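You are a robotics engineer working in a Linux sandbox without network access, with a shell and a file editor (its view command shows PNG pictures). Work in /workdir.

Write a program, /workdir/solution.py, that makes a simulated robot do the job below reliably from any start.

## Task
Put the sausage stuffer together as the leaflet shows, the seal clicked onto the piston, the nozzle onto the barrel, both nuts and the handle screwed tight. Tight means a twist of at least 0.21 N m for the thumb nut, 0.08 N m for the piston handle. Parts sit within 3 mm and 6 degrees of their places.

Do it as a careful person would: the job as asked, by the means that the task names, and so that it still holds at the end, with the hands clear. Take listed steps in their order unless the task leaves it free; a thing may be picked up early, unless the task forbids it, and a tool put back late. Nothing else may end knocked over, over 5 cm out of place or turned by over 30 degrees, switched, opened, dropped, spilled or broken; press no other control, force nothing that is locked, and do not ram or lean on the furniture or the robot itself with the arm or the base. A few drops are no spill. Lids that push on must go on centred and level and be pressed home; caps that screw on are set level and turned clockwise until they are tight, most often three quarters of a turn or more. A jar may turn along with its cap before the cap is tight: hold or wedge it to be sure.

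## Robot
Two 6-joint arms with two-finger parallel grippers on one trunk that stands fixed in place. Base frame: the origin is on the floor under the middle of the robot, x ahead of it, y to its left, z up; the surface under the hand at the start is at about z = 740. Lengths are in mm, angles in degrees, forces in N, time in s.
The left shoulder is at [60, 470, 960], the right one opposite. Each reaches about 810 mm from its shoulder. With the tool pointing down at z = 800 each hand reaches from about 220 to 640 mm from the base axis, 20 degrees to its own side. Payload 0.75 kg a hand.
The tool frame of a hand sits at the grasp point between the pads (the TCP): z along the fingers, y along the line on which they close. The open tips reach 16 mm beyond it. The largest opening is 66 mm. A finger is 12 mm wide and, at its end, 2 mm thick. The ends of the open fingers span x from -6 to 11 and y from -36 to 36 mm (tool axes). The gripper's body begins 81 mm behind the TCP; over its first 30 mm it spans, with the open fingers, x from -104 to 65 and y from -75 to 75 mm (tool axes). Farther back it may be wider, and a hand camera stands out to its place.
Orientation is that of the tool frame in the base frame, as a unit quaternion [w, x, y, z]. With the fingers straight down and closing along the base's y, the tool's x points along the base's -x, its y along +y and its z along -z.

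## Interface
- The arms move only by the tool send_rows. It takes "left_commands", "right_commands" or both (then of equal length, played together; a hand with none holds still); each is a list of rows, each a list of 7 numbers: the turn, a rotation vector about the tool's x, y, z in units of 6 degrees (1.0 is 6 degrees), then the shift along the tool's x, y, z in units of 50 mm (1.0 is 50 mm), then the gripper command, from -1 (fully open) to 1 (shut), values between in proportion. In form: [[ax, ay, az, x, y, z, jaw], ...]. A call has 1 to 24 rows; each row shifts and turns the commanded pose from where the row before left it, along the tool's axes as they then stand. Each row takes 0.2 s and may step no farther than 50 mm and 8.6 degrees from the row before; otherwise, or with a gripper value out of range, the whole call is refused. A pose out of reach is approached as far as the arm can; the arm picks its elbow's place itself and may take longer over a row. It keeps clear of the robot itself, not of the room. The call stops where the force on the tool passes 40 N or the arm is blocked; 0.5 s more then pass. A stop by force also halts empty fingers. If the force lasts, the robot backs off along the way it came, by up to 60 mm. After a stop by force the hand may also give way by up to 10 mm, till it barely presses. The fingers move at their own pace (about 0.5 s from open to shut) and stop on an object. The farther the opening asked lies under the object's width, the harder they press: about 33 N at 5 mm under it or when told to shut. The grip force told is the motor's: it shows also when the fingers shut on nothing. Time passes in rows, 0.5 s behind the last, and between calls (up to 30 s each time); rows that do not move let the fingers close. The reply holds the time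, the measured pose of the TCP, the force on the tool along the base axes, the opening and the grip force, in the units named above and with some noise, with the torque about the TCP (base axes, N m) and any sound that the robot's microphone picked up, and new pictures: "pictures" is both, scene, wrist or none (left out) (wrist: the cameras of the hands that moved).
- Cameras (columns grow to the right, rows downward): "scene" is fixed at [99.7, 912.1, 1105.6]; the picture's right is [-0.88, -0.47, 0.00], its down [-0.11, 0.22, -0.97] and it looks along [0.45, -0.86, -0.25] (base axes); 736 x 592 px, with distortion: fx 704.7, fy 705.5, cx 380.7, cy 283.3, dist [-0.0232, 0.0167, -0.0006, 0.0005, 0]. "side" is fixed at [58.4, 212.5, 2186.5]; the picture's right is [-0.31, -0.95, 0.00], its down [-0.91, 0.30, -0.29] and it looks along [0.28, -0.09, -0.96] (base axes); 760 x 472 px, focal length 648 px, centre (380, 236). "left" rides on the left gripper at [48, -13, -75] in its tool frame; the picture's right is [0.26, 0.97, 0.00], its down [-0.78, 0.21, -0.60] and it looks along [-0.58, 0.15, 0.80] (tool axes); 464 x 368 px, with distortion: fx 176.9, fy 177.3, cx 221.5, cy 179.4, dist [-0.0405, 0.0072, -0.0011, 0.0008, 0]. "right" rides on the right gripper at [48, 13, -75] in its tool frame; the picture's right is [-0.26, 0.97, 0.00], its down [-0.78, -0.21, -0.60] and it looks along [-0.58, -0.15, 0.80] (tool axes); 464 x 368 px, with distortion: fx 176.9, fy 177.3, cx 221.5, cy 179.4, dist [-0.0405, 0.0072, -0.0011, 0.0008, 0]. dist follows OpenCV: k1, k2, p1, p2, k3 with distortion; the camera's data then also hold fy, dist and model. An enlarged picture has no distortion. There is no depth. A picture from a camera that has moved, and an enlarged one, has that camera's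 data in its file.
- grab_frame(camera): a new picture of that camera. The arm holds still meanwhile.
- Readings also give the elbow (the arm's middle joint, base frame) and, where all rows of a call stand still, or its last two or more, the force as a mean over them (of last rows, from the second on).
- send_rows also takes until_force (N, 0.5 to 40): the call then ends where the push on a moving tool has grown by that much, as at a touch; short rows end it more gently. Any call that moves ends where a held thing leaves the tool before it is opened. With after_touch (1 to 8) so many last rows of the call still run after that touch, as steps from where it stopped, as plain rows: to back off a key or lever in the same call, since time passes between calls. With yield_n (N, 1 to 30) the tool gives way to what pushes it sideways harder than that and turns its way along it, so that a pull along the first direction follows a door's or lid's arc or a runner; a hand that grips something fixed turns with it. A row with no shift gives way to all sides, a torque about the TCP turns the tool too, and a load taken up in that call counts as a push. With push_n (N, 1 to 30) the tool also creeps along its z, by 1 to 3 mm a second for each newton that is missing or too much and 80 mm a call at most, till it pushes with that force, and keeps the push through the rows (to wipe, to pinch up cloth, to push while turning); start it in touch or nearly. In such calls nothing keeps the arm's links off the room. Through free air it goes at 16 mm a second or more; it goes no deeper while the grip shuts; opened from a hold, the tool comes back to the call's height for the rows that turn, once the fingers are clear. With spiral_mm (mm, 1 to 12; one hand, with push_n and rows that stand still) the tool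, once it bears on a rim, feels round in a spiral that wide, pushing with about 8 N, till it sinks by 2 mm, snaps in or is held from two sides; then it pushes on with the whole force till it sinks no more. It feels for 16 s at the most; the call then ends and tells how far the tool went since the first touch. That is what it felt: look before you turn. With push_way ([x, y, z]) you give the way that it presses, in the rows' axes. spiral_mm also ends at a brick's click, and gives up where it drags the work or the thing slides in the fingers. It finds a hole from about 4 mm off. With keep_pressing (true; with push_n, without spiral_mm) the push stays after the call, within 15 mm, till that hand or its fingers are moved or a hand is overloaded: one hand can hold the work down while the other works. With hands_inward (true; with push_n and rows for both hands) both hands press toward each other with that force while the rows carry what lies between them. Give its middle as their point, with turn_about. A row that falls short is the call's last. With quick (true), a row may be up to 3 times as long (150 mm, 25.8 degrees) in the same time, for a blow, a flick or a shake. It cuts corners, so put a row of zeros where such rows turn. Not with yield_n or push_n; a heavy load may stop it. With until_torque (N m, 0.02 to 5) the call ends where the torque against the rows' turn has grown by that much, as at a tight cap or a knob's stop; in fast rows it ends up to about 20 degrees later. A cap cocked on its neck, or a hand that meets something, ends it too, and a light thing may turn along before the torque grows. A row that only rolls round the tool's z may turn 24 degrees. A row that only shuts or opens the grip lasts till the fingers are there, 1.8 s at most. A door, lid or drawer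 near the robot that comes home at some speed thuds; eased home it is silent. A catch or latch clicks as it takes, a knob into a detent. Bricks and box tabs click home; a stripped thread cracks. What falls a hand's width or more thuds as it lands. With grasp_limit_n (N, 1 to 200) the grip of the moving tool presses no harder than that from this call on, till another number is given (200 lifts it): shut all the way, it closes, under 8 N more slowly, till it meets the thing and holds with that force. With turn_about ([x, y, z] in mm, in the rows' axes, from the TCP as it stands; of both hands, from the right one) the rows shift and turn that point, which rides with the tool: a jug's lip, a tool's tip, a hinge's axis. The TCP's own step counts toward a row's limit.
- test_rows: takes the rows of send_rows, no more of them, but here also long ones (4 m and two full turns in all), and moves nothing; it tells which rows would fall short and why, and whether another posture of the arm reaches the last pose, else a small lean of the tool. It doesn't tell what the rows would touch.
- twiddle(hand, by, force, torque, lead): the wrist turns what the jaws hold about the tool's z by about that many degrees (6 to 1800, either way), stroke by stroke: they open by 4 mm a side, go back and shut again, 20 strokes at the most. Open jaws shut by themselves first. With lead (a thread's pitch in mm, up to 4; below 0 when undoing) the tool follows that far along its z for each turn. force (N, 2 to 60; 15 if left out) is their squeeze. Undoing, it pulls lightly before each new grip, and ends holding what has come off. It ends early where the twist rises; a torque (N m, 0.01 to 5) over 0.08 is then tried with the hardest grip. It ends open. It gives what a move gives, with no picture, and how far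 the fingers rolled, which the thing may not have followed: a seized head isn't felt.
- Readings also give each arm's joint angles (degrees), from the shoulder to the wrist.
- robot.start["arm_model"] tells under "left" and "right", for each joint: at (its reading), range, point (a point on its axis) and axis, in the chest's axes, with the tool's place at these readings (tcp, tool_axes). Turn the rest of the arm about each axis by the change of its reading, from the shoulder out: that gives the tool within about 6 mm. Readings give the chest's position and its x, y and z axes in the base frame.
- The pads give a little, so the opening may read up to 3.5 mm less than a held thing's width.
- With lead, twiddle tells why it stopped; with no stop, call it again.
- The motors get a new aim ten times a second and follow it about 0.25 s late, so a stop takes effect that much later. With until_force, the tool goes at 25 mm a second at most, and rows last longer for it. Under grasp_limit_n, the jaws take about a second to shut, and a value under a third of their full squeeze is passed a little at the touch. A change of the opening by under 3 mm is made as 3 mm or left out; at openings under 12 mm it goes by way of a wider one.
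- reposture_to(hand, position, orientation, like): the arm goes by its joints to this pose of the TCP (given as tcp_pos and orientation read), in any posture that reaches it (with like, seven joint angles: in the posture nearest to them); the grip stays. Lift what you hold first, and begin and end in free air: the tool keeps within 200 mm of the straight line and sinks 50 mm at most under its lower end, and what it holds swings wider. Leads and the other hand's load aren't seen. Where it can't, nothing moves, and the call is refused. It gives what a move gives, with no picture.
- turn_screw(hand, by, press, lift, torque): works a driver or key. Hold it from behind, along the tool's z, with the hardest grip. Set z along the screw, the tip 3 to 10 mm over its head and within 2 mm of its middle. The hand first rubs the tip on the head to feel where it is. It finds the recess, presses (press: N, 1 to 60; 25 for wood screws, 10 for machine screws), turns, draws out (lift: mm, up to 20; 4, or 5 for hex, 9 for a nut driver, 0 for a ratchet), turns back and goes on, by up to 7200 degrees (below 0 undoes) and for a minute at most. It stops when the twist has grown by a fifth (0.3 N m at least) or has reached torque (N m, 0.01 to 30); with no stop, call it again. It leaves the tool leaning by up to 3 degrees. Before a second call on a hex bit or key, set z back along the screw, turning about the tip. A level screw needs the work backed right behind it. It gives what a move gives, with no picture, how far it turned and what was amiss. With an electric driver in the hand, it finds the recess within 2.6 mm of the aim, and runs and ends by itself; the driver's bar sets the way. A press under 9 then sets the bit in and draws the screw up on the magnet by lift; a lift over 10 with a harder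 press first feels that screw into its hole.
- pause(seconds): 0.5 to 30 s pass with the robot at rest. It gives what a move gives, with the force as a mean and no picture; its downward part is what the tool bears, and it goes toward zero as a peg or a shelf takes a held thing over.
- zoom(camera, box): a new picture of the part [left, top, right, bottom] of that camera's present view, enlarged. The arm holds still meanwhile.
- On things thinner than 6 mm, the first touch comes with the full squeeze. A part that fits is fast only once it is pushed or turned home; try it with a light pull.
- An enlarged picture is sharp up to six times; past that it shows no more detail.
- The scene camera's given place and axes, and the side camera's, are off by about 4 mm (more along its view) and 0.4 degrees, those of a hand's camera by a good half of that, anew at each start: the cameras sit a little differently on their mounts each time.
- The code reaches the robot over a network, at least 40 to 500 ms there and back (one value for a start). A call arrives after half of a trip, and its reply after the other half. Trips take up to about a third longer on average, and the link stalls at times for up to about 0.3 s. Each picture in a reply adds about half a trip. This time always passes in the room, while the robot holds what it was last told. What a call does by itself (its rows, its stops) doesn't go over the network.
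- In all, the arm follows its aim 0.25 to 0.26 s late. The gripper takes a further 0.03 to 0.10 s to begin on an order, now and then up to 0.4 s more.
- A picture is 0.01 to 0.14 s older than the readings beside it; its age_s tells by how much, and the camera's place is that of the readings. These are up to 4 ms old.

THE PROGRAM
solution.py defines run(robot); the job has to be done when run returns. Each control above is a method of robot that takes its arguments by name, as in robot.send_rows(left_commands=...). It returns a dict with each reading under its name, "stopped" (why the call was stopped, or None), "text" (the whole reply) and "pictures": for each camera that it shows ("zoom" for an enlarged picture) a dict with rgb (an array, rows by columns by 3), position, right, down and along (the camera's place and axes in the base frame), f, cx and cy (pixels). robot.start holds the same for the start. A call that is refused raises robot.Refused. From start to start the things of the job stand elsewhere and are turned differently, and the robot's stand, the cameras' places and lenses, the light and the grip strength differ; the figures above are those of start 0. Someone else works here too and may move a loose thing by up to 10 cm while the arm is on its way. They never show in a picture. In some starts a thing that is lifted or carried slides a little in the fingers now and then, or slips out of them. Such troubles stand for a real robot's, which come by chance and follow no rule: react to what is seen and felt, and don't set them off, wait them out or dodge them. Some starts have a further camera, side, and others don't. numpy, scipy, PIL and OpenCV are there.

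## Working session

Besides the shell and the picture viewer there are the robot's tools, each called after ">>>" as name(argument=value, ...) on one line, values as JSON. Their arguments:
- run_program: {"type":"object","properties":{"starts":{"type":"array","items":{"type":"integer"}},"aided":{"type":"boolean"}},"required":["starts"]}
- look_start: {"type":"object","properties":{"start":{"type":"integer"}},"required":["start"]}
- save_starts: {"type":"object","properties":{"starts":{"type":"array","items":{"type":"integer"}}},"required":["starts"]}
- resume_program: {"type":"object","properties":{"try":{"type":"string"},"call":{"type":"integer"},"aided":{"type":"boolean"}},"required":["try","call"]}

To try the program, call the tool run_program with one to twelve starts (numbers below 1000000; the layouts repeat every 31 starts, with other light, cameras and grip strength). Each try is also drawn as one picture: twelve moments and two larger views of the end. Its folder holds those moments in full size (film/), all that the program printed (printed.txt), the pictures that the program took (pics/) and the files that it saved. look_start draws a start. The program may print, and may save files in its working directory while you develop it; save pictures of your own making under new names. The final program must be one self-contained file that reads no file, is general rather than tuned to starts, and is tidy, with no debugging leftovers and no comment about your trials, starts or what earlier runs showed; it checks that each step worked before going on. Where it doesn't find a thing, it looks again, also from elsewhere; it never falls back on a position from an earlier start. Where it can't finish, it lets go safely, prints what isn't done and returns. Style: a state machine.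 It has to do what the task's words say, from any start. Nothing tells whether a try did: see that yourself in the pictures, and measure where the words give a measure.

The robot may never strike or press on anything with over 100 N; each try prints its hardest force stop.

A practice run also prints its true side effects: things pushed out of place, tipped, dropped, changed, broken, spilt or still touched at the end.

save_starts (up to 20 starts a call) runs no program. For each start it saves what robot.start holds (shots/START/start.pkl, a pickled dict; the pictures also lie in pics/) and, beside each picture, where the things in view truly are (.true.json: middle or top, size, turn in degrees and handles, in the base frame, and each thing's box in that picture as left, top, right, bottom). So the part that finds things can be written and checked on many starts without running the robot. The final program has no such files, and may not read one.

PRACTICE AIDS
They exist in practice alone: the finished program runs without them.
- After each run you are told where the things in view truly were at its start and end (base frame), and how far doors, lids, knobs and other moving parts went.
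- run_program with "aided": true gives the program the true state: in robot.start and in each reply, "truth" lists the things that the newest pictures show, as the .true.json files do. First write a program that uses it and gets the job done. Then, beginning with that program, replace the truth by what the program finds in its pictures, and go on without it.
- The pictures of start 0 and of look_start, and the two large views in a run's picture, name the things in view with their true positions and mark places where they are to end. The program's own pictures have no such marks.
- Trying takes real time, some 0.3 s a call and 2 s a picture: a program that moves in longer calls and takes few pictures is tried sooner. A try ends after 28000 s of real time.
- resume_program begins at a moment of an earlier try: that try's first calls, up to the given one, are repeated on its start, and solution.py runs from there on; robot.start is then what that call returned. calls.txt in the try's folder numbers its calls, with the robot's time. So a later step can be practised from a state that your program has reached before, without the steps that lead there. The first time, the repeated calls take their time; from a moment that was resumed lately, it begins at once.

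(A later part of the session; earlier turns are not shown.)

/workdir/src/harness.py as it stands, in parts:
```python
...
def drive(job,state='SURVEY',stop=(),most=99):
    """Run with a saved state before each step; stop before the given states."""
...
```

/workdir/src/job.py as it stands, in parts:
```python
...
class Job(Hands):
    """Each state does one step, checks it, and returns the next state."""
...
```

```bash
cd /workdir && cat src/room.py src/plan.py
```

```text
from world import *

# --------------------------------------------------------------- clearance


def prism(hx, hy, r, z0, z1, T=np.eye(4), wall=1e6):
    """A solid for distance tests: a rounded rectangle, hollow if `wall` is given, from z0 to z1."""
    return T @ shift(z=(z0 + z1) / 2), (hx, hy, r, wall, (z1 - z0) / 2)


def cylinder(r, z0, z1, T=np.eye(4), wall=1e6):
    return prism(r, r, r, z0, z1, T, wall)


def box(x0, x1, y0, y1, z0, z1):
    return prism((x1 - x0) / 2, (y1 - y0) / 2, 0, z0, z1, shift((x0 + x1) / 2, (y0 + y1) / 2))


def limb(a, b, r):
    return cylinder(r, -r / 2, np.linalg.norm(b - a) + r / 2, frame(a, swing(UP, b - a)))


SOLIDS = {
    "base": [prism(62.5, 100, 19.5, 0, PLATE), cylinder(47.2, PLATE, CUP_TOP, wall=6.4),
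             *[cylinder(r, 0, z, shift(y=y)) for y in (POST_Y, -POST_Y) for r, z in ((8, POST_SHOULDER), (4, STUD_TOP))]],
    "barrel": [cylinder(40.5, 0, BARREL_TOP, wall=2.6), cylinder(12.5, 40, SPIGOT_X, shift(z=OUTLET_Z) @ ry(90))],
    "nozzle": [cylinder(15, 0, 30, ry(90)), cylinder(9, 30, 100, ry(90))],
    "piston": [cylinder(36, 0, FLANGE), cylinder(29, 0, HUB_TOP), cylinder(7.8, 0, ROD_TOP), cylinder(4, 0, PISTON_TOP)],
    "seal": [cylinder(36.5, 0, 12, wall=7.2)],
    "bridge": [prism(17, 93, 16.5, 0, BRIDGE_THICKNESS)],
    "nut": [cylinder(15.5, 0, 19)],
    "handle": [cylinder(13, 0, 30), cylinder(8.5, -50, 50, shift(z=20) @ ry(90))],
    "tray": [prism(160, 140, 20, 0, 10, wall=5)],
}
CRADLE = [box(17, 25, 55.5, 94.5, 4, 25), box(78, 86, 62.5, 87.5, 4, 25)]
ROBOT = [box(-400, 180, -630, 630, 0, 830), *[cylinder(80, -130, 40, frame(shoulder(hand))) for hand in SIDE]]
TRAYS = ("left tray", "right tray")
BERTH = {"arm": 15, "robot": 6, "clutter": 5}


def gripper_body(hand):
    y = -12.6 * SIDE[hand]
    return [box(-23, 23, -76, 76, -101, -76), box(-38, 25, -22, 22, -145, -101), box(25, 65, y - 12, y + 12, -100, -76),
            prism(23.5, 24, 0, -14, 14, shift(-88, 0, -121) @ ry(27)), box(-72, -38, -22, 22, -140, -112)]


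def skin(solids, spacing):
    """Points on the surface of solids."""
    points = []
    for T, (hx, hy, r, _, hz) in solids:
        corners = oblong(hx, hy, r, int(r * 1.6 / spacing) + 2)
        sides = zip(corners, np.roll(corners, -1, 0))
        ring = np.concatenate([np.linspace(a, b, int(np.ceil(np.linalg.norm(b - a) / spacing - 1e-6)), endpoint=False)
                               for a, b in sides])
        points += [apply(T, np.c_[ring, np.full(len(ring), z)]) for z in np.linspace(-hz, hz, int(2 * hz / spacing) + 2)]
    return np.concatenate(points)


def finger_points():
    z = np.r_[16, 12, 7, np.arange(0, -72, -8.0)]
    x0, x1, y0, y1 = (np.interp(z, FINGER[:, 0], FINGER[:, k]) for k in (1, 2, 3, 4))
    x0, x1 = np.minimum(x0, TIP_X - 8), np.maximum(x1, TIP_X + 8)
    return np.concatenate([np.c_[x0 + s * (x1 - x0), y, z] for s in (0, 0.33, 0.67, 1) for y in (y0, y1)])


FINGER_POINTS = finger_points()
BODY_POINTS = {hand: skin(gripper_body(hand), 12) for hand in SIDE}
PART_POINTS = {kind: skin(solids, 12) for kind, solids in SOLIDS.items()}


def floor_height(world, points):
    """The height of what a loose part would rest on at each point."""
    height = np.full(len(points), TABLE)
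    for name, half, rise in [(tray, (157, 137), TRAY_FLOOR - TABLE) for tray in TRAYS] + [("base", (62, 100), PLATE)]:
        if name in world.parts:
            height[(abs(apply(inv(world.pose(name)), points)[:, :2]) < half).all(1)] = TABLE + rise
    return height


def work_area(world):
    """Least and greatest x and y of the part of the table that the trays show to be there."""
    corners = np.concatenate([apply(world.pose(tray), PART_POINTS["tray"])[:, :2] for tray in TRAYS])
    return corners.min(0), corners.max(0)


class Room:
    """What one arm has to keep clear of, as the world model stands."""

    def __init__(self, world, hand, other_arm=True, table_weight=1.0):
        self.world, self.hand = world, hand
        found = [("table", *box(-400, 1500, -1500, 1500, 0, TABLE))] + [("robot", *solid) for solid in ROBOT]
        for name in world.parts:
            T = world.pose(name)
            found += [(name, T @ local, size) for local, size in SOLIDS[kind_of(name)]]
            if name in TRAYS:
                found.append(("table", *prism(160, 140, 20, 0, TRAY_FLOOR - TABLE, T)))
            if name == "left tray":
                found += [("cradle", T @ local, size) for local, size in CRADLE]
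        if all(tray in world.parts for tray in TRAYS):
            back = max(world.pose(name)[0, 3] + (170 if name in TRAYS else 130)
                       for name in (*TRAYS, "base") if name in world.parts)
            found.append(("clutter", *prism(300, 1500, 0, -100, 300, shift(back, 0, TABLE) @ ry(15) @ shift(300))))
        if other_arm:
            other = OTHER[hand]
            T, points = world.pose(other), chain(other, world.joints[other])[1]
            half = world.openings[other] / 2
            solids = gripper_body(other) + [box(-28, 28, -half - 28, half + 28, -76, -25),
                                            box(-18, 16, -half - 20, half + 20, -25, 16)]
            found += [("arm", T @ local, size) for local, size in solids]
            found += [("arm", *limb(a, b, 45)) for a, b in zip(points[1:4], [*points[2:4], apply(T, (0, 0, -150))])]
        self.names = np.array([name for name, _, _ in found])
        self.back = np.array([inv(T)[:3] for _, T, _ in found], np.float32)
        self.sizes = np.array([size for _, _, size in found], np.float32)
        self.berth = np.array([BERTH.get(name, 0) for name in self.names], np.float32)
        self.weight = np.where(self.names == "table", table_weight, 1.0)

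    def distances(self, points, which=slice(None)):
        X = self.back[which] @ np.r_[points.T, [np.ones(len(points))]].astype(np.float32)
        hx, hy, r, wall, hz = self.sizes[which].T[:, :, None]
        a, b = abs(X[:, 0]) - hx + r, abs(X[:, 1]) - hy + r
        flat = np.hypot(np.maximum(a, 0), np.maximum(b, 0)) + np.minimum(np.maximum(a, b), 0) - r
        flat, up = np.maximum(flat, -flat - wall), abs(X[:, 2]) - hz
        inside = np.minimum(np.maximum(flat, up), 0)
        return np.hypot(np.maximum(flat, 0), np.maximum(up, 0)) + inside - self.berth[which, None]

    def nearest(self, points, ignore=(), within=40):
        """The least distance from the points to any solid."""
        middle = (points.min(0) + points.max(0)) / 2
        near = self.distances(middle[None])[:, 0] < np.linalg.norm(points - middle, axis=1).max() + within
        for name in ignore:
            near &= self.names != name
        return float((self.distances(points, near).min(1) * self.weight[near]).min(initial=within))

    def gaps(self, points, ignore=()):
        """The distance from each point to the nearest solid."""
        return self.distances(points, ~np.isin(self.names, ignore)).min(0, initial=1000)

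    def clearance(self, q, opening, load=(), mating=(), T=None, enough=-np.inf):
        """Room to spare for the arm at q; no more is tested once it is under `enough`. `load` lists the
        carried parts with their poses in the hand. They may touch the things `mating`."""
        T = self.world.tool(self.hand, q) if T is None else T
        carried, finger = [name for name, _ in load], FINGER_POINTS + [0, opening / 2, 0]
        least = self.nearest(apply(T, np.r_[finger, finger * [1, -1, 1]]), carried)
        if least > enough:
            least = min(least, self.nearest(apply(T, BODY_POINTS[self.hand]), carried) - 2)
        for name, local in load:
            if least > enough:
                least = min(least, self.nearest(apply(T @ local, PART_POINTS[kind_of(name)]), [*carried, *mating]))
        if least > enough:
            joints = chain(self.hand, q)[1]
            arm = np.r_[np.linspace(joints[2], joints[3], 9), np.linspace(joints[3], apply(T, (0, 0, -150)), 3)]
            least = min(least, self.nearest(arm, carried, 80) - 40)
        return least
from route import *

# ------------------------------------------------- grasps, rests and joints

Grasp = namedtuple("Grasp", "pose width opening cost")
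Rest = namedtuple("Rest", "pose period")
Joint = namedtuple("Joint", "target seats out entry precision span mating")
Move = namedtuple("Move", "cost hand grasp way")


def pinch(p, camera_side, lean=0.0, depth=0.0):
    """The tool frame whose pads meet at p, `depth` beyond the TCP."""
    return tool_frame(p, camera_side, lean) @ shift(-1.5 - 0.11 * depth, 0, -depth)


def nip(p, camera_side, lean):
    """The tool frame whose fingertips have their lowest corner at p."""
    return tool_frame(p, camera_side, lean) @ shift(-TIP_X - 8 * np.sign(lean), 0, -TIP_Z)


def post_grasps(y):
    return [Grasp(pinch((0, y, 64), side, lean, 6), 16, 34, 0) for side in range(0, 360, 15) for lean in (55, 68, -50)]


# The grasps, in a part's own frame, in which it can be fitted.
GRASPS = {
    "barrel": [Grasp(rz(around) @ pinch((39.5, 0, BARREL_TOP - 10), side, lean), 3, 26, (lean / 30) ** 2)
               for around in range(0, 360, 15) for side in (90, -90) for lean in range(-45, 46, 15)],
    "nozzle": [Grasp(rx(roll) @ pinch((47, 0, 0), side, sign * lean, depth), 18.5, 40,
                     (roll / 25) ** 2 + ((lean - 20) / 40) ** 2 + (depth - 5) / 5)
               for side, sign in ((0, 1), (180, -1)) for roll in range(-30, 31, 15)
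               for lean in range(-15, 61, 15) for depth in (5, 10)],
    "seal": [Grasp(rz(around) @ nip((32.9, -2 * np.sign(side * lean), 5), side, lean), 7, 24, 0)
             for around in range(0, 360, 20) for side in (90, -90) for lean in (54, -44)],
    "piston": [Grasp(pinch((0, 0, 160), side, lean, 3), 16, 40, (lean / 45) ** 2)
               for side in range(0, 360, 20) for lean in (0, 20, 40, 60, 75, -20, -40)],
    "bridge": [Grasp(nip((0, y, 2.5), side, lean), 34, 56, (lean / 25) ** 2 + (y / 20) ** 2)
               for y in (0, 20, -20) for side in (90, -90) for lean in range(-30, 46, 15)],
    "nut": [Grasp(tool_frame((0, 0, 20), side), 28.5, opening, cost)
            for side in range(30, 360, 60) for opening, cost in ((48, 0), (38, 1.5))],
    "handle": [Grasp(tool_frame((0, 0, 24), side), 26, opening, cost)
               for side in (0, 180) for opening, cost in ((46, 0), (36, 1.5))],
}
# Further grasps, good for moving a part to another place or onto another side.
SPARE_GRASPS = {
    "barrel": [], "nozzle": [], "bridge": [],
    "seal": [Grasp(rz(around) @ nip((32.9, 0, 3), side, lean), 7, 24, 0)
             for around in range(0, 360, 30) for side in (90, -90) for lean in (0, 25)],
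    "piston": [Grasp(pinch((0, 0, z), side, lean, 8), 16, 36, 1)
               for z in (60, 110) for side in range(0, 360, 20) for lean in (40, 60, 80, -40, -60)],
    "nut": [Grasp(pinch((0, 0, z), side, lean, 11), width, 44, cost + abs(12.5 - z) / 3)
            for first, width, cost in ((30, 28.5, 0), (0, 31.5, 1)) for side in range(first, 360, 60)
            for z in (15, 12.5, 9.5) for lean in range(-180, 180, 15)],
    "handle": [Grasp(pinch((0, 0, 17), side, lean, 6), 26, 44, (lean / 50) ** 2)
               for side in (0, 180) for lean in (20, 40, 55, -20, -40)]
    + [Grasp(shift(x, 0, 20) @ rx(roll) @ pinch((0, 0, 0), side, lean, depth), 17, opening, 1.5 + (depth > 9))
       for x in (28, -28) for roll in range(-180, 180, 15) for side in (0, 180) for lean in (0, 30, -30)
       for depth, opening in ((8, 34), (13, 24))],
}
PRESS_GAP = 6.0
SEAL_PRESSES = [Grasp(nip((0, 0, 12 + PRESS_GAP), side, lean), 64, 64, 0)
                for side in range(0, 360, 10) for lean in (54, -48)]

# How a part can lie on a level surface, the usual way first, and the turn after which it looks the same.
RESTS = {
    "base": [Rest(np.eye(4), 360)],
    "tray": [Rest(rz(105), 180)],
    "barrel": [Rest(np.eye(4), 360), *[Rest(shift(-55, 0, 41.3) @ ry(88.7) @ rz(roll), 360) for roll in (66, -66)],
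               Rest(shift(z=BARREL_TOP) @ rx(180), 360)],
    "nozzle": [Rest(shift(-50, 0, 17.5) @ ry(5.8), 360), Rest(shift(-50, 0, 20), 360)],
    "seal": [Rest(np.eye(4), 1)],
    "piston": [Rest(np.eye(4), 60), Rest(shift(-80, 0, 37.5) @ ry(100), 360)],
    "bridge": [Rest(np.eye(4), 180)],
    "nut": [Rest(np.eye(4), 60), Rest(shift(-12, 0, 14) @ ry(90), 360), Rest(shift(z=19.7) @ rx(180), 60)],
    "handle": [Rest(np.eye(4), 180), Rest(shift(0, 20, 13) @ rx(90), 360), Rest(shift(z=30) @ rx(180), 180)],
}


def turned(seat, step):
    return [seat @ rz(angle) for angle in range(0, 360, step)]


# Where each part belongs: its seats in the target, the way out of them, how far out it first meets
# the target, how well it has to be lined up there, the size of the view for that, and what it may touch.
JOINTS = {
    "barrel": Joint("base", [shift(z=CUP_FLOOR)], UP, 33, (0.4, 0.4, 0.8, 0.4, 0.4, 0.6), 70, ["base"]),
    "nozzle": Joint("barrel", [shift(COLLAR_X, 0, OUTLET_Z) @ rx(roll) for roll in range(-75, 76, 15)],
                    heading(0), 19, (0.6, 0.3, 0.3, 99, 0.6, 0.6), 55, ["base", "barrel"]),
    "seal": Joint("piston", turned(shift(z=17), 20), UP, 170, (1, 1, 1.5, 1.5, 1.5, 99), 55, ["piston"]),
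    "piston": Joint("barrel", turned(shift(z=4), 15), UP, 106, (0.5, 0.5, 1, 0.5, 0.5, 99), 55, ["barrel", "base"]),
    "bridge": Joint("base", turned(shift(z=POST_SHOULDER), 180), UP, 57, (0.5, 0.5, 1, 0.5, 0.5, 0.4), 95,
                    ["base", "piston"]),
    "nut": Joint("base", [seat for y in (POST_Y, -POST_Y) for seat in turned(shift(0, y, NUT_SEAT), 20)],
                 UP, 8, (0.3, 0.3, 0.6, 1, 1, 99), 35, ["base", "bridge"]),
    "handle": Joint("piston", turned(shift(z=ROD_TOP), 20), UP, 9, (0.3, 0.3, 0.6, 1, 1, 99), 50, ["piston"]),
}
NUTS = ("first nut", "second nut")
LOOSE_PARTS = ("barrel", "nozzle", "seal", "piston", "bridge", *NUTS, "handle")
HOVER, BACK_OFF, RELAY_COST = 16.0, 45.0, 6.0
GRIPPER_CORNERS = np.array([(x, y, z) for x, half, z in ((-5, 8, 16), (10, 8, 16), (-23, 76, -76), (23, 76, -76),
                                                         (-100, 24, -100), (65, 20, -76)) for y in (half, -half)])


def is_mounted(world, name):
    return name in world.parts and world.parents[name] == JOINTS[kind_of(name)].target


def free_seats(world, name):
    joint = JOINTS[kind_of(name)]
    taken = [world.locals[nut][:3, 3] for nut in NUTS if name in NUTS and nut != name and is_mounted(world, nut)]
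    return [seat for seat in joint.seats if all(np.linalg.norm(seat[:3, 3] - p) > 30 for p in taken)]


def rank(T):
    """0 for a part that is the right way up, 1 on its side, 2 upside down."""
    return round(tilt_of(T) / 90)


class Planner:
    """Chooses hands, grasps and places, for the world as it stands or as it might."""

    def __init__(self, world):
        self.world = world
        self.rooms = {hand: Room(world, hand, other_arm=False, table_weight=4) for hand in SIDE}

    def clearance(self, hand, poses, opening, load=(), mating=(), least=40.0, floor=1.0):
        for T, q in zip(poses, self.world.postures(hand, poses)):
            if least > floor:
                least = min(least, self.rooms[hand].clearance(q, opening, load, [*mating, "table"], T, floor))
        return least

    def choose(self, name, ways, grasps, mating=(), hands=tuple(SIDE), extra=0.0):
        """The easiest move of a part, or None. Each way lists the poses that the part has to take."""
        world, at, ways, options = self.world, self.world.pose(name), np.array(ways), []
        if not len(ways):
            return None
        grasps = [g for g in grasps if apply(at @ g.pose, GRIPPER_CORNERS)[:, 2].min() > TABLE]
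        G = np.array([g.pose for g in grasps]).reshape(-1, 1, 4, 4)
        approach = at @ G @ [shift(z=-back) for back in (0, BACK_OFF / 2, BACK_OFF)]
        for hand in hands:
            taking = strain(world.postures(hand, approach)).max(1)
            usable = np.flatnonzero(np.isfinite(taking))
            costs = strain(world.postures(hand, ways @ G[usable, None])).max(2, initial=0) + extra
            for g, row in zip(usable, costs + taking[usable, None]):
                options += [(row[w] + grasps[g].cost, hand, g, w) for w in np.argsort(row)[:12] if np.isfinite(row[w])]
        spare, best, group = {}, None, world.group(name)
        for cost, hand, g, w in sorted(options)[:2000]:
            if best is not None and cost > best.cost - 0.4:
                break
            grasp = grasps[g]
            if (hand, g) not in spare:
                spare[hand, g] = self.clearance(hand, approach[g], grasp.opening)
            if spare[hand, g] > 1:
                load = [(part, inv(grasp.pose) @ local) for part, local in group]
                least = self.clearance(hand, ways[w, ::-1] @ grasp.pose, grasp.width + 7, load, mating, spare[hand, g])
                cost += (max(9 - least, 0) / 4) ** 2
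                if least > 1 and (best is None or cost < best.cost):
                    best = Move(cost, hand, grasp, ways[w])
        return best

    def take(self, name, grasps, hands=tuple(SIDE)):
        """The easiest way of merely taking hold of a part, or None."""
        return self.choose(name, np.zeros((1, 0, 4, 4)), grasps, hands=hands)

    def onward(self, hand, ways, mating=(), extra=0.0):
        """The easiest of some ways for the part that a hand holds, or None."""
        load, opening = self.world.group(hand), self.world.openings[hand] + 7
        held = next(local for part, local in load if self.world.parents[part] == hand)
        costs, options = strain(self.world.postures(hand, ways @ inv(held))).max(1) + extra, []
        for w in np.argsort(costs)[:min(60, np.isfinite(costs).sum())]:
            if not options or costs[w] < min(options)[0]:
                least = self.clearance(hand, ways[w, ::-1] @ inv(held), opening, load, mating, floor=-2)
                options += [(costs[w] + (max(9 - least, 0) / 4) ** 2, w)] if least > -2 else []
        return ways[min(options)[1]] if options else None

    def ways_in(self, name):
        joint = JOINTS[kind_of(name)]
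        steps = np.linspace(joint.entry + HOVER, 0, 2 + joint.entry // 60)
        target = self.world.pose(joint.target)
        return np.array([[target @ frame(x * joint.out) @ seat for x in steps] for seat in free_seats(self.world, name)])

    def direct(self, name):
        """The move that brings a part from where it lies into its seat, or None."""
        return self.choose(name, self.ways_in(name), GRASPS[kind_of(name)], JOINTS[kind_of(name)].mating)

    def spots(self, name, count=6000, any_way_up=False):
        """Free places on the table and the trays for a part: upright, or on its side if it is upside down now."""
        world, kind, scatter = self.world, kind_of(name), np.random.default_rng(0)
        low, high = work_area(world)
        rests = np.array([rest.pose for rest in RESTS[kind][:2 if any_way_up or rank(world.pose(name)) == 2 else 1]
                          if kind != "nozzle" or tilt_of(rest.pose)])
        places = twists(scatter.uniform((max(low[0], 215), low[1], 0, 0, 0, -180), (*high, 0, 0, 0, 180), (count, 6)))
        places[:, 2, 3] = np.minimum(floor_height(world, places[:, :3, 3]), TRAY_FLOOR)
        poses = places @ rests[np.arange(count) % len(rests)]
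        X = scatter.permutation(PART_POINTS[kind])[:30] @ poses[:, :3, :3].transpose(0, 2, 1) + poses[:, None, :3, 3]
        X[..., 2] = np.minimum(X[..., 2], TABLE + 9)
        room = self.rooms["left"].gaps(X.reshape(-1, 3), ["table", *[part for part, _ in world.group(name)]])
        inside = ((X[..., :2] > low) & (X[..., :2] < high)).all((1, 2))
        return poses[inside & (room.reshape(count, -1).min(1) > 10)]

    def put_aside(self, name, spots, extra, grasps=None, hands=tuple(SIDE)):
        """The easiest move of a part to one of the spots, each with an extra cost."""
        reach = [np.maximum(np.linalg.norm(spots[:, :3, 3] - shoulder(hand), axis=1),
                            np.linalg.norm(self.world.pose(name)[:3, 3] - shoulder(hand))) for hand in hands]
        guess = extra + (np.maximum(np.min(reach, 0) - 630, 0) / 50) ** 2 + 1000 * (np.min(reach, 0) > 790)
        order = np.argsort(guess)[:min(250, np.isfinite(extra).sum())]
        ways = np.stack([shift(z=30) @ spots[order], spots[order]], 1)
        grasps = grasps or GRASPS[kind_of(name)] + SPARE_GRASPS[kind_of(name)]
        return self.choose(name, ways, grasps, hands=hands, extra=extra[order])

    def prospects(self, name, poses):
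        """For each pose of a part: about how hard it is to fit from there, and how remote it is otherwise."""
        world, grasps = self.world, GRASPS[kind_of(name)]
        G, onward, remote = np.array([g.pose for g in grasps]), [], []
        ranks = np.array([rank(T) for T in poses])
        for hand in SIDE:
            giving = strain(world.postures(hand, self.ways_in(name) @ G[:, None, None])).max(2).min(1)
            giving += [g.cost for g in grasps]
            best = np.argsort(giving)[:24]
            onward.append((strain(world.postures(hand, poses[:, None] @ G[best])) + giving[best]).min(1))
            remote.append(giving.min() + np.maximum(np.linalg.norm(poses[:, :3, 3] - shoulder(hand), axis=1), 450) / 15)
        return np.where(ranks == 0, np.min(onward, 0), np.inf), np.min(remote, 0) + 30 * ranks

    def moves(self, name, relays=3, aside=None, spots=None):
        """The moves that bring a part into its seat, by way of other places if need be; none if there is no way.
        With `aside`, the planner of the world in which the first move is made, that one is to one of `spots`."""
        direct = None if aside else self.direct(name)
        found = [[direct]] if direct else []
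        if relays and (not direct or direct.cost > RELAY_COST + 4):
            spots = self.spots(name) if spots is None else spots
            onward, remote = self.prospects(name, np.r_[spots, [self.world.pose(name)]])
            nearer = np.where((remote < remote[-1] - 4) | bool(aside), remote, np.inf)
            for extra, further in [(onward[:-1], 0)] * 4 + [(nearer[:-1], relays - 1)] * 2 * (not direct and relays > 1):
                move = (aside or self).put_aside(name, spots, extra)
                if move:
                    off = np.linalg.norm(spots - move.way[-1], axis=(1, 2))
                    rest = Planner(self.world.imagine(name, move.way[-1])).moves(name, further)
                    if rest:
                        found.append([move._replace(cost=move.cost - extra[off.argmin()] + RELAY_COST), *rest])
                        break
                    extra[off < 30] = np.inf
                else:
                    extra[:] = np.inf
        return min(found, key=lambda moves: sum(move.cost for move in moves), default=[])
```

```bash
cd /workdir && cat src/drag.py src/find.py; cat m.sh
```

```text
from plan import *

# ------------------------------------------------------- placing the base

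Drag = namedtuple("Drag", "move post blockers")
DRAG_COST, DRAG_STEP, DRAG_STEPS = 4.0, 15.0, 12
PIVOT_ARM = 160.0   # drawn sideways by a post, the base turns about a point this far from that post
BASE_RIM = np.concatenate([oblong(62.5, 100, 19.5, 3), *[[(x, y), (-x, -y)] for x, y in
                           ((62.5, 0), (62.5, 40), (62.5, -40), (0, 100))]]) @ [1, 1j]


class Chart:
    """Distances to the things in a room, at one height, for points given as complex numbers."""

    def __init__(self, room, height, only=None, ignore=()):
        x, y = np.meshgrid(np.arange(0, 800, 5.0), np.arange(-500, 500, 5.0), indexing="ij")
        ignore = [*ignore, *[name for name in room.names if only is not None and name not in only]]
        self.grid = room.gaps(np.c_[x.ravel(), y.ravel(), np.full(x.size, height)], ignore).reshape(x.shape)

    def __call__(self, z):
        i, j = np.rint(z.real / 5).astype(int), np.rint(z.imag / 5).astype(int) + 100
        return self.grid[np.clip(i, 0, len(self.grid) - 1), np.clip(j, 0, self.grid.shape[1] - 1)]


def level_pose(middle, facing):
    return shift(middle.real, middle.imag, TABLE) @ rz(np.degrees(np.angle(facing)))


def dragged(middle, facing, post, step):
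    """The base's middle and facing (complex) after a post at `post` along its y was moved by a small step."""
    moved = middle + 1j * post * facing + step
    facing = facing * np.exp(-1j * np.sign(post) * (step / facing).real / PIVOT_ARM)
    return moved - 1j * post * facing, facing


class Siting:
    """Finds where the base should stand for the arms to reach all of it, and how to drag it there."""

    def __init__(self, world):
        self.world, self.planner = world, Planner(world)
        self.todo = [name for name in LOOSE_PARTS if not is_mounted(world, name)]
        room, B = self.planner.rooms["left"], world.pose("base")
        self.start = complex(*B[:2, 3]), complex(*B[:2, 0])
        fixed = ["table", *[name for name, _ in world.group("base")]]
        self.small = [name for name in self.todo if kind_of(name) in ("nut", "handle")]
        self.walls = Chart(room, TABLE + 9, ignore=fixed + self.small)
        self.walls.grid = np.minimum(self.walls.grid, np.arange(0, 800, 5.0)[:, None] - work_area(world)[0][0] + 15)
        self.movable = {name: Chart(room, TABLE + 9, only=[name]) for name in self.small}
        self.headroom = Chart(room, TABLE + CUP_FLOOR + OUTLET_Z, ignore=fixed + ["barrel", "nozzle"])
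        self.takers = {name: [hand for hand in SIDE if self.planner.take(name, GRASPS[kind_of(name)], [hand])]
                       for name in self.small}

    def rim(self, chart, middle, facing):
        return chart(middle[..., None] + facing[..., None] * BASE_RIM).min(-1)

    def overhead(self, hand, z, height):
        """The strain of an upright tool over points."""
        T = np.tile(np.eye(4), (len(z), 1, 1))
        outward = z - complex(*shoulder(hand)[:2])
        T[:, 0, 3], T[:, 2, 3] = abs(outward), height
        return strain(self.world.postures(hand, frame(shoulder(hand) * [1, 1, 0]) @ rz(-45 * SIDE[hand]) @ T
                                          @ tool_frame((0, 0, 0), 180)))

    def screw_cost(self, name, z, height):
        return np.min([self.overhead(hand, z, height) + RELAY_COST * (hand not in self.takers[name])
                       for hand in SIDE], 0)

    def rough_cost(self, middle, facing):
        """About how hard the rest of the job would be with the base there."""
        cost = sum((np.maximum(abs(middle - complex(*shoulder(hand)[:2])) - 640, 0) / 35) ** 2 for hand in SIDE)
        if "handle" in self.todo:
            cost += self.screw_cost("handle", middle, TABLE + 250)
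        nuts = [nut for nut in NUTS if nut in self.todo]
        cost += np.min([sum((self.screw_cost(nut, middle + 1j * y * facing, TABLE + 210) for nut, y in zip(nuts, posts)),
                            np.zeros(len(middle))) for posts in ((POST_Y, -POST_Y), (-POST_Y, POST_Y))], 0)
        if "nozzle" in self.todo:
            line = middle[:, None] + facing[:, None] * np.array([80, 105, 130, 160, 190])
            cost += (np.maximum(28 - (self.headroom(line) + [0, 0, -4, 4, 6]).min(1), 0) / 3.5) ** 2
            cost += (np.maximum(abs(line[:, 2] - complex(*shoulder("left")[:2])) - 620, 0) / 35) ** 2
        return cost

    def candidates(self):
        """Ways of up to three drags: rough cost, end pose, and the first drag's post, step and length."""
        middle, facing = (np.array([z]) for z in self.start)
        least = min(7.0, self.rim(self.walls, middle, facing)[0] - 1)
        spent, first, hit = np.zeros(1), np.zeros((1, 3), complex), np.zeros((1, len(self.small)), bool)
        found = [(self.rough_cost(middle, facing), spent, middle, facing, first)]
        posts, steps = (a.ravel() for a in np.meshgrid([POST_Y, -POST_Y], DRAG_STEP * np.exp(np.arange(24) * 1j * np.pi / 12)))
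        for depth in range(3):
            k, j = np.divmod(np.arange(len(middle) * len(posts)), len(posts))
            m, f, h, reached = middle[k], facing[k], hit[k], []
            for n in range(1, DRAG_STEPS + 1):
                m, f = dragged(m, f, posts[j], steps[j])
                arms = np.min([abs(m + 1j * posts[j] * f - complex(*shoulder(hand)[:2])) for hand in SIDE], 0)
                ok = (self.rim(self.walls, m, f) > least) & (arms < 700)
                m, f, k, j, h = m[ok], f[ok], k[ok], j[ok], h[ok]
                for i, name in enumerate(self.small):
                    h[:, i] |= self.rim(self.movable[name], m, f) < 12
                cost = spent[k] + DRAG_COST + n * 0.12 + RELAY_COST * (h.sum(1) - hit[k].sum(1))
                how = first[k] if depth else np.c_[posts[j], steps[j], np.full(len(j), n)]
                reached.append((cost, m, f, how, h.copy()))
            spent, middle, facing, first, hit = (np.concatenate(column) for column in zip(*reached))
            order = np.argsort(spent)
            cells = np.rint(np.c_[middle.real / 10, middle.imag / 10, np.angle(facing) / 0.17]) @ [1, 1e3, 1e6]
            keep = order[np.unique(cells[order], return_index=True)[1]]
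            cost = spent[keep] + self.rough_cost(middle[keep], facing[keep])
            found.append((cost, spent[keep], middle[keep], facing[keep], first[keep]))
            keep = keep[np.argsort(np.minimum(cost, spent[keep] + 25) + RANDOM.uniform(0, 12, len(keep)))[:400]]
            spent, middle, facing, first, hit = spent[keep], middle[keep], facing[keep], first[keep], hit[keep]
        return [np.concatenate(column) for column in zip(*found)]

    def true_cost(self, B, limit):
        """The cost of fitting all the rest with the base at B; endless if it is over the limit."""
        world, total = self.world.imagine("base", B), 0.0
        for name in self.todo:
            joint, seat = JOINTS[kind_of(name)], free_seats(world, name)[0]
            if name != "seal":
                moves = Planner(world).moves(name, 3 if name in self.small or rank(world.pose(name)) else 0)
                total += sum(move.cost for move in moves)
                if total > limit or not moves:
                    return np.inf
                ends = [world.pose(joint.target) @ seat for seat in free_seats(world, name)]
                seat = free_seats(world, name)[np.argmin([gap(T, moves[-1].way[-1])[0] for T in ends])]
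            world = world.imagine(name, seat, joint.target)
        return total

    def drag(self, post, step, count):
        """A drag with its hand and grasp and the small parts that lie in its way, or None."""
        track = [self.start]
        for _ in range(count):
            track.append(dragged(*track[-1], post, step))
        middle, facing = np.array(track[1:]).T
        blockers = [name for name in self.small if self.rim(self.movable[name], middle, facing).min() < 12]
        world = self.world
        for name in blockers:
            world = world.imagine(name, shift(z=-1000))
        way = [level_pose(*pose) for pose in track[1:]]
        move = Planner(world).choose("base", [way], post_grasps(post), TRAYS)
        return move and Drag(move, post, blockers)

    def plan(self):
        """The base's best place and the first drag towards it (None if it is there)."""
        rough, spent, middle, facing, first = self.candidates()
        best, tried, drags = (np.inf, None, None), [], {}
        for k in [0, *np.argsort(rough)[:4000]]:
            if len(tried) > (8 if best[1] is not None else 40) or spent[k] > best[0]:
                break
            if not np.isfinite(rough[k]) or any(abs(middle[k] - m) + 90 * abs(facing[k] - f) < 35 for m, f in tried):
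                continue
            how = first[k][0].real, first[k][1], int(first[k][2].real)
            if k and how not in drags:
                drags[how] = self.drag(*how) if len(drags) < 60 else None
            if not k or drags[how]:
                tried.append((middle[k], facing[k]))
                cost = spent[k] + (drags[how].move.cost / 2 if k else 0)
                cost += self.true_cost(level_pose(middle[k], facing[k]), best[0] - cost)
                if cost < best[0]:
                    best = cost, level_pose(middle[k], facing[k]), drags.get(how)
        return best
from rig import *

# ----------------------------------------------------------------- finding

HIGH_SLANTS = ((90, -28), (78, -15), (63, 0), (48, 15))
LEVEL, LEANING = (25, 25, 0.4, 0.3, 0.3, 8), (25, 25, 3, 7, 7, 8)
SURE = 0.55


def region(middle, half):
    """Least and greatest x and y of a piece of the table."""
    return np.array(middle[:2]) - half, np.array(middle[:2]) + half


def lattice(low, high, step):
    counts = np.ceil((high - low) / step).astype(int)
    return low + (np.indices(counts).reshape(2, -1).T + 0.5) * (high - low) / counts


def cover(area, margin):
    """Points just over the table in and round an area."""
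    return np.pad(lattice(area[0] - margin, area[1] + margin, 40), ((0, 0), (0, 1)), constant_values=TABLE + 10)


def sweep(world, picture, camera, name, area, rests):
    """Where in an area a part's outline agrees best with a picture: scores, rests and poses, the best first."""
    back, found = inv(world.pose(camera + " camera")), []
    scale = picture.f / np.linalg.norm(apply(back, [*np.mean(area, 0), TABLE]))
    radius = MESH[kind_of(name)].radius
    level = int(np.clip(np.log2(radius * scale / 9), 1, 3))
    step = 1.4 * 2 ** level / scale
    half = (area[1] - area[0]) / np.ceil((area[1] - area[0]) / 150) / 2
    for cell in lattice(*area, 150):
        places = np.pad(lattice(cell - half, cell + half, step), ((0, 0), (0, 1)))
        places[:, 2] = TABLE if kind_of(name) in ("base", "tray") else floor_height(world, places)
        for rest in rests:
            count = 1 if rest.period == 1 else int(radius / step / 2) + 1
            turns = np.array([rz(angle) for angle in (np.arange(count) + 0.5) * 30 / count - 15])
            for yaw in range(0, rest.period, 30):
                T = back @ shift(*cell, TABLE) @ rz(yaw) @ rest.pose
                outline = Outline(picture, world.meshes(name), T, spacing=max(3, radius * scale / 7), margin=1e4)
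                poses = np.tile(turns @ rz(yaw) @ rest.pose, (len(places), 1, 1))
                poses[:, :3, 3] += np.repeat(places, count, 0)
                if len(outline) >= 12:
                    scores = outline.scores(T, back @ poses, level)
                    found.append((scores.max(), rest, poses[scores.argmax()]))
    return sorted(found, key=lambda option: -option[0]), step


def facing(picture, group, T, screens):
    """The turn about its axis at which a nearly symmetric part agrees best with a picture; None if in doubt."""
    turns, evidence = np.arange(-9, 351, 2.0).reshape(-1, 10), []
    for near in turns:
        middle = T @ rz(near.mean())
        outline = Outline(picture, group, middle, screens)
        evidence += list((outline.scores(middle, T @ np.array([rz(a) for a in near]), 1) - 0.5) * len(outline))
    turns, evidence = turns.ravel(), np.array(evidence)
    best = turns[evidence.argmax()]
    return best if evidence.max() > evidence[abs(wrap(turns - best)) > 25].max() + 12 else None


class Finder(Rig):
    """Looking for things whose place is not known."""

    def suppose(self, name, rest, T, slack):
        self.world.put(name, T, (0.01, 0.01, 0.01, 0.01, 0.01, 12 if kind_of(name) in ("nut", "piston") else 0.01))
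        self.world.loosen(name, slack, inv(rest.pose))

    def try_pose(self, picture, camera, name, rest, T, step, slack):
        """Fit a part to a picture, about where a sweep has seen it."""
        world, middle = self.world, MESH[kind_of(name)].middle
        self.suppose(name, rest, T, slack)
        expected, covariance, _ = world.expect(name, camera + " camera")
        ray = unit(expected[:3, :3].T @ apply(expected, middle))
        across = (np.eye(3) - np.outer(ray, ray)) @ carry(frame(middle))[:3]
        covariance = np.linalg.inv(np.linalg.inv(covariance) + across.T @ across / (0.6 * step) ** 2)
        return Fit(picture, world.meshes(name), expected, covariance, world.screens(camera + " camera", name))

    def examine(self, camera, name, guesses, step):
        """Look closely at a place, and take the part in if one of the guessed poses there is borne out."""
        world, kind, eye = self.world, kind_of(name), camera + " camera"
        box = self.frame_box(camera, np.concatenate([apply(T, PART_POINTS[kind]) for _, T in guesses]), 10)
        if box is None:
            return
        picture, options = self.zoom(camera, box), []
        for rest, T in guesses:
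            for slack, share in ((LEVEL, 1), (LEANING, 0.88))[:1 if kind in ("base", "tray") else 2]:
                fit = self.try_pose(picture, camera, name, rest, T, step, slack)
                if fit.score > SURE and fit.count > 40 and kind in ("base", "barrel"):
                    group = [(MESH[kind_of(part)], local) for part, local in world.group(name)]
                    angle = facing(picture, group, fit.pose, [])
                    if angle is None:
                        continue
                    T = T @ rz(angle + untwist(inv(world.relative(name, eye)[0]) @ fit.pose)[5])
                    fit = self.try_pose(picture, camera, name, rest, T, step, slack)
                framed = ~np.isnan(lens_pixels(self.lenses[camera], apply(fit.pose, PART_POINTS[kind]))[:, 0])
                if fit.score > SURE and fit.count > 40 and framed.mean() > 0.85:
                    options.append((share * fit.score * fit.count ** 0.35, fit, T, rest, slack))
        if options:
            _, fit, T, rest, slack = max(options, key=lambda option: option[0])
            self.suppose(name, rest, T, slack)
            world.accept(eye, name, fit)
        else:
            world.forget(name)

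    def scan(self, camera, names, area, points, any_way_up):
        """Look for parts in an area with a camera from where it is; `points` have to be in the picture."""
        world, box = self.world, self.frame_box(camera, points, 12)
        if box is None:
            return
        picture = self.zoom(camera, box)
        for name in names:
            mesh, rests = MESH[kind_of(name)], RESTS[kind_of(name)][:None if any_way_up or name == "nozzle" else 1]
            found, step = sweep(world, picture.without(world.screens(camera + " camera", name)), camera, name, area, rests)
            for _ in range(2):
                found = [option for option in found if option[0] > 0.3]
                if not found or name in world.parts:
                    break
                middles = np.array([apply(T, mesh.middle) for _, _, T in found])
                here = np.linalg.norm(middles - middles[0], axis=1) < 10 + min(mesh.radius / 3, 20)
                guesses = {}
                for (score, rest, T), near in zip(found, here):
                    if near and score > 0.75 * found[0][0]:
                        guesses.setdefault(id(rest), (rest, T))
                self.examine(camera, name, list(guesses.values()), step)
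                found = [option for option, near in zip(found, here) if not near]

    def overview(self, points, weights=None, earlier=(), hands=tuple(SIDE)):
        """Bring a free hand's camera high up to a new place from which it sees most of the points.
        Returns the hand, or None."""
        def missed():
            distance = np.linalg.norm(points - self.world.pose(hand + " camera")[:3, 3], axis=1)
            return 1 - np.average(self.visible(hand, points) * np.minimum(1, (380 / distance) ** 0.5), weights=weights)

        options = []
        for hand in [hand for hand in hands if not self.arms[hand].holding]:
            poses = [T for T in viewpoints(hand, points.mean(0), (300, 390, 480), HIGH_SLANTS)
                     if T[2, 3] > TABLE + 235 and all(gap(T, old)[0] > 90 for old in earlier)]
            options += self.rate_views(hand, poses, missed, 40)
        for _, hand, T in sorted(options, key=lambda option: option[0])[:6]:
            try:
                self.park(OTHER[hand])
                self.arms[hand].travel(T)
                return hand
            except NoWay:
                continue
        return None

    def find(self, names, area, views=3, any_way_up=False, hands=tuple(SIDE)):
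        """Look for parts in an area from several sides. Returns whether all are known now."""
        earlier, margin = [], min(max(MESH[kind_of(name)].radius for name in names) * 0.7, 150)
        points = cover(area, margin if kind_of(names[0]) in ("base", "tray") else 20)
        weights = np.ones(len(points))
        for _ in range(views):
            missing = [name for name in names if name not in self.world.parts]
            if missing:
                camera = self.overview(points, weights, earlier, hands) or "scene"
                earlier += [self.arms[camera].pose] if camera in SIDE else []
                self.scan(camera, missing, area, points, any_way_up)
                weights *= np.where(self.visible(camera, points), 0.3, 1)
        return all(name in self.world.parts for name in names)
#!/bin/bash
# m.sh rundir cols width pic...
d=$1; c=$2; w=$3; shift 3; fs=""
for n in "$@"; do fs="$fs $(printf "%s/ov/%03d.jpg" $d $n)"; done
python3 /workdir/mont.py $c $w 1 $fs
```

```bash
cd /workdir && cat > solution.py <<'E'
import sys; sys.path.insert(0,'/workdir/src')
from harness import *
def run(robot):
    job=Job(robot); drive(job,most=1)
E
```

```text
(no output)
```

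>>> run_program(starts=[0,2])

```text
start 0: the program ran to its end; ended at 436 s after 301 calls; force stops 0; side effects: sp bridge is still touched; picture: runs/035_start0/film.png
truly, at the start (base frame, mm): stuffer base middle [444.0, -3.0, 826.0], turned 101.0 degrees; stuffer barrel middle [538.0, 398.0, 799.0], turned -94.0 degrees; stuffer piston middle [511.0, -388.0, 836.0], turned -87.0 degrees; guide bridge middle [409.0, -332.0, 751.0], turned -87.0 degrees; sausage nozzle middle [408.0, 272.0, 764.0], turned -94.0 degrees; piston seal middle [492.0, -255.0, 750.0], turned -122.0 degrees; thumb nut middle [444.0, 362.0, 754.0], turned -37.0 degrees; thumb nut middle [316.0, -336.0, 754.0], turned 141.0 degrees; piston handle middle [302.0, -153.0, 755.0], turned 72.0 degrees; parts tray middle [424.0, -331.0, 745.0], turned -87.0 degrees; parts tray middle [471.0, 343.0, 752.0], turned -94.0 degrees; oregano shaker middle [695.0, -251.0, 786.0], turned -90.0 degrees
truly, at the end (base frame, mm): stuffer base middle [394.0, -34.0, 826.0], turned 137.0 degrees; stuffer barrel middle [406.0, -22.0, 814.0], turned 137.0 degrees; stuffer piston middle [395.0, -35.0, 855.0], turned -30.0 degrees; guide bridge middle [400.0, -39.0, 962.0], turned 136.0 degrees; sausage nozzle middle [466.0, 42.0, 781.0], turned 137.0 degrees; piston seal middle [395.0, -35.0, 777.0], turned -103.0 degrees; thumb nut middle [444.0, 362.0, 754.0], turned -37.0 degrees; thumb nut middle [316.0, -336.0, 754.0], turned 141.0 degrees; piston handle middle [302.0, -153.0, 755.0], turned 72.0 degrees; parts tray middle [424.0, -331.0, 745.0], turned -87.0 degrees; parts tray middle [471.0, 343.0, 752.0], turned -94.0 degrees; oregano shaker middle [695.0, -251.0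, 786.0], turned -90.0 degrees; checked napkin middle [761.0, -49.0, 764.0], its own corners [[666.0, -63.0, 741.0], [717.0, 34.0, 740.0], [800.0, 21.0, 741.0], [788.0, -180.0, 743.0]], 24% lying open
SURVEY
BASE
BASE
trouble: the left arm was stopped on its way: None
RECOVER
BASE
BARREL
NOZZLE
SEAL
PISTON
BRIDGE
trouble: the right arm can't reach
RECOVER
not done: bridge, first nut, second nut, handle

start 2: the program ran to its end; ended at 264 s after 177 calls; force stops 0; side effects: sp nozzle is still touched; picture: runs/035_start2/film.png
truly, at the start (base frame, mm): stuffer base middle [434.0, -30.0, 826.0], turned -78.0 degrees; stuffer barrel middle [403.0, 366.0, 799.0], turned -91.0 degrees; stuffer piston middle [404.0, -450.0, 836.0], turned -90.0 degrees; guide bridge middle [304.0, -389.0, 751.0], turned -90.0 degrees; sausage nozzle middle [278.0, 234.0, 764.0], turned -91.0 degrees; piston seal middle [386.0, -308.0, 750.0], turned -141.0 degrees; thumb nut middle [235.0, 353.0, 754.0], turned -106.0 degrees; thumb nut middle [245.0, -439.0, 754.0], turned -101.0 degrees; piston handle middle [299.0, -187.0, 755.0], turned -100.0 degrees; parts tray middle [319.0, -389.0, 745.0], turned -90.0 degrees; parts tray middle [338.0, 308.0, 752.0], turned -91.0 degrees; oregano shaker middle [595.0, -301.0, 786.0], turned -90.0 degrees; checked napkin middle [661.0, -99.0, 764.0], its own corners [[566.0, -113.0, 741.0], [617.0, -16.0, 740.0], [700.0, -29.0, 741.0], [688.0, -230.0, 743.0]], 24% lying open; fennel shaker middle [595.0, -377.0, 786.0], turned -90.0 degrees
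truly, at the end (base frame, mm): stuffer base middle [376.0, -61.0, 830.0], turned -79.0 degrees; stuffer barrel middle [360.0, -64.0, 822.0], turned -78.0 degrees; stuffer piston middle [404.0, -450.0, 836.0], turned -90.0 degrees; guide bridge middle [304.0, -389.0, 751.0], turned -90.0 degrees; sausage nozzle middle [269.0, -80.0, 806.0], turned -83.0 degrees; piston seal middle [386.0, -308.0, 750.0], turned -141.0 degrees; thumb nut middle [235.0, 353.0, 754.0], turned -106.0 degrees; thumb nut middle [245.0, -439.0, 754.0], turned -101.0 degrees; piston handle middle [299.0, -187.0, 755.0], turned -100.0 degrees; parts tray middle [319.0, -389.0, 745.0], turned -90.0 degrees; parts tray middle [338.0, 308.0, 752.0], turned -91.0 degrees; checked napkin middle [661.0, -99.0, 764.0], its own corners [[566.0, -113.0, 741.0], [617.0, -16.0, 740.0], [700.0, -29.0, 741.0], [688.0, -230.0, 743.0]], 24% lying open; oregano shaker middle [595.0, -301.0, 786.0], turned -90.0 degrees; fennel shaker middle [595.0, -377.0, 786.0], turned -90.0 degrees
SURVEY
BASE
BASE
BASE
BARREL
NOZZLE
trouble: the nozzle is not in its seat
RECOVER
NOZZLE
trouble: the right arm was stopped on its way: stopped in row 6 (right hand): the arm was blocked; the commanded pose is now the measured one
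RECOVER
not done: nozzle, seal, piston, bridge, first nut, second nut, handle
```

```bash
cd /workdir; grep -v '^  pic' runs/035_start0/log.txt | cut -c1-260
```

```text
SAVED 0 at call 0
STATE SURVEY clock 0 real 0
  facing 1.0
  facing None
  facing 177.0
SAVED 35 at call 35
STATE BASE clock 50 real 85
 REACH base left cost 0.5 lean 50 (450.4 -4.8 740.0 | yaw 10.8 tilt 0.1) to (415.8 -57.8 740.0 | yaw 45.7 tilt 0.0) call 35
  gripped tool (432.1 70.3 806.0 | yaw -3.8 tilt 130.0) open 15.6 F [-3.9  3.9  2.4] M [-0.1   0.03 -0.05] call 46
  call 47 send_rows stopped in row 10 (left hand): the arm was blocked; the commanded pose is now the measured one stopped in row 10 (left hand): the arm was blocked; the commanded pose is now the measured one
 DRAGGED (449.5 -9.3 740.1 | yaw 14.1 tilt 0.1) planned (415.8 -57.8 740.0 | yaw 45.7 tilt 0.0)
SAVED 52 at call 52
STATE BASE clock 82 real 135
 REACH base left cost 0.3 lean 50 (449.5 -9.3 740.1 | yaw 14.1 tilt 0.1) to (414.2 -59.3 740.0 | yaw 49.7 tilt 0.0) call 52
  gripped tool (434.5 67.1 806.0 | yaw -135.1 tilt 129.9) open 15.6 F [-1.7 -0.7  0.2] M [-0.07 -0.03  0.21] call 71
  call 79 send_rows None left hand out of reach, approached as far as the arm can: row 12 (row 12: the arm can't take that pose from this posture; short by 3.0 mm and 1.0 degrees)
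TROUBLE BASE Trouble('the left arm was stopped on its way: None') call 79
   at run > go > site_base > drag > measure > travel
SAVED 79 at call 79
STATE RECOVER clock 133 real 206
SAVED 92 at call 92
STATE BASE clock 145 real 231
SAVED 92 at call 92
STATE BARREL clock 145 real 235
 REACH barrel left cost 0.3 lean 15 (562.3 397.4 743.8 | yaw 176.1 tilt 0.0) to (402.5 -35.8 758.9 | yaw 47.0 tilt 0.1) call 92
  gripped tool (589.6 368.3 844.6 | yaw -138.7 tilt 164.6) open 3.1 F [ 3.2 -0.2  0.2] M [-0.01  0.07 -0.03] call 106
  lined up sd[0.2 0.3 0.4 0.1 0.1 0.2] barrel h 35.8 (-0.4 0.1 35.8 | yaw 0.2 tilt 0.2) F [ 2.8 -3.6 -2.6] open 3.1 call 120
  push(27, 2) barrel h 23.9 (-0.2 0.8 23.9 | yaw -0.0 tilt 0.1) F [ 0.4 -0.8 -1.4] open 3.1 call 121
  push(-1, 3) barrel h -0.2 (-0.7 0.1 -0.2 | yaw 0.0 tilt 0.3) F [ 0.3 -0.8  8.6] open 3.1 call 123
 SEATED barrel True [0.8 0.1] (-0.0 0.8 19.0 | yaw 0.0 tilt 0.1)
SAVED 129 at call 129
STATE NOZZLE clock 193 real 316
 REACH nozzle left cost 0.8 lean 0 (465.9 268.1 763.8 | yaw 176.1 tilt 0.2) to (439.3 5.3 780.9 | yaw 47.1 tilt 15.1) call 129
  gripped tool (421.0 270.2 769.0 | yaw 175.8 tilt 179.5) open 17.3 F [ 0.5 -0.1  0. ] M [-0.03 -0.01 -0.01] call 142
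  lined up sd[0.3 0.3 0.2 2.3 0.2 0.2] nozzle h 22.1 (22.1 -0.1 -0.1 | yaw -0.2 tilt 0.4) F [ 3.6 -3.8 -1.8] open 17.0 call 162
  push(13, 2) nozzle h 12.1 (12.1 -0.1 0.4 | yaw 0.1 tilt 0.4) F [-0.4  3.4  1.3] open 17.0 call 163
  push(0, 5, 1.0) nozzle h 5.8 (5.8 0.6 0.3 | yaw 0.7 tilt 0.3) F [2.5 6.2 0.1] open 17.0 call 165
  push(0, 10, 2.0) nozzle h 5.1 (5.1 -0.3 0.1 | yaw 0.2 tilt 0.1) F [5.4 8.4 1.2] open 17.0 call 166
  push(0, 13, 2.6) nozzle h 4.7 (4.7 -0.3 0.1 | yaw 0.6 tilt 0.2) F [ 6.2 11.   2. ] open 17.0 call 167
  push(0, 16, 3.2) nozzle h 3.8 (3.8 0.8 -0.6 | yaw 0.9 tilt 0.1) F [ 9.8 10.6  2. ] open 17.0 call 168
  call 169 send_rows stopped in row 11 (left hand): the arm was blocked; the commanded pose is now the measured one heard: snap / stopped in row 11 (left hand): the arm was blocked; the commanded pose is now the measured one
  push(0, 19, 3.8000000000000003) nozzle h -0.6 (-0.6 -0.7 -0.8 | yaw -0.1 tilt 0.2) F [11.9 14.1  5.1] open 17.0 call 169
 SEATED nozzle True [1.2 0.6] (55.6 -0.6 22.8 | yaw -0.1 tilt 15.8)
SAVED 177 at call 177
STATE SEAL clock 254 real 439
 REACH seal right cost 3.1 lean 44 (500.6 -256.6 744.0 | yaw 0.8 tilt 0.2) to (518.9 -389.4 761.1 | yaw -37.0 tilt 0.2) call 177
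  gripped tool (463.9 -301.9 763.8 | yaw -48.5 tilt 136.2) open 5.8 F [-1.6 -1.   1.2] M [ 0.   -0.01 -0.02] call 190
  lined up sd[0.8 0.6 0.3 0.2 0.3 0.9] seal h 172.7 (-0.2 -0.5 172.7 | yaw -0.4 tilt 0.4) F [2.4 2.1 0. ] open 5.8 call 206
  lined up sd[0.3 0.2 0.6 0.3 0.3 0.7] seal h 5.6 (0.1 -0.0 5.6 | yaw 0.2 tilt 0.3) F [ 2.5  1.6 -2. ] open 5.8 call 216
  push(0,) seal h 0.7 (-1.0 -0.1 0.7 | yaw 0.1 tilt 0.0) F [-2.2 -1.4  0.7] open 5.8 call 217
 SEAL (0.3 -0.2 9.3 | yaw -40.0 tilt 0.2)
  call 240 send_rows None heard: snap
 SEAL (0.0 -0.0 8.1 | yaw -40.0 tilt 0.1)
SAVED 248 at call 248
STATE PISTON clock 372 real 622
 REACH piston right cost 0.2 lean 20 (519.1 -388.7 744.2 | yaw 2.2 tilt 0.1) to (400.7 -36.5 762.9 | yaw 61.8 tilt 0.1) call 248
  gripped tool (519.0 -389.1 907.8 | yaw 142.7 tilt 160.4) open 13.3 F [-2.8 -0.6  0.2] M [ 0.11 -0.07  0.01] call 261
  lined up sd[0.3 0.3 0.4 0.1 0.1 0.3] piston h 110.1 (0.4 -0.1 110.1 | yaw -0.0 tilt 0.1) F [ 0.2  0.  -1.6] open 13.3 call 275
  push(100, 2) piston h 97.3 (-1.3 0.2 97.3 | yaw 0.2 tilt 0.5) F [ 2.4  4.3 -1.7] open 13.3 call 276
  push(-1, 5) piston h 6.9 (3.7 -1.8 6.9 | yaw 0.0 tilt 0.9) F [-2.  -1.4 13. ] open 13.3 call 278
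 SEATED piston True [0.6 0. ] (0.0 -0.5 3.7 | yaw 13.5 tilt 0.0)
SAVED 284 at call 284
STATE BRIDGE clock 412 real 709
 REACH bridge right cost 1.8 lean 15 (416.7 -332.7 743.8 | yaw 2.6 tilt 0.2) to (402.2 -35.9 890.0 | yaw -133.4 tilt 0.1) call 284
  gripped tool (416.8 -333.6 763.5 | yaw -87.3 tilt 164.9) open 33.7 F [1.7 1.4 0.6] M [-0.08  0.07  0.03] call 295
TROUBLE BRIDGE NoWay("the right arm can't reach") call 301
   at run > go > fit_bridge > bring > arrive > go > travel > solve
SAVED 301 at call 301
STATE RECOVER clock 435 real 749
END done ['barrel', 'nozzle', 'piston', 'seal'] clock 435 real 749
```

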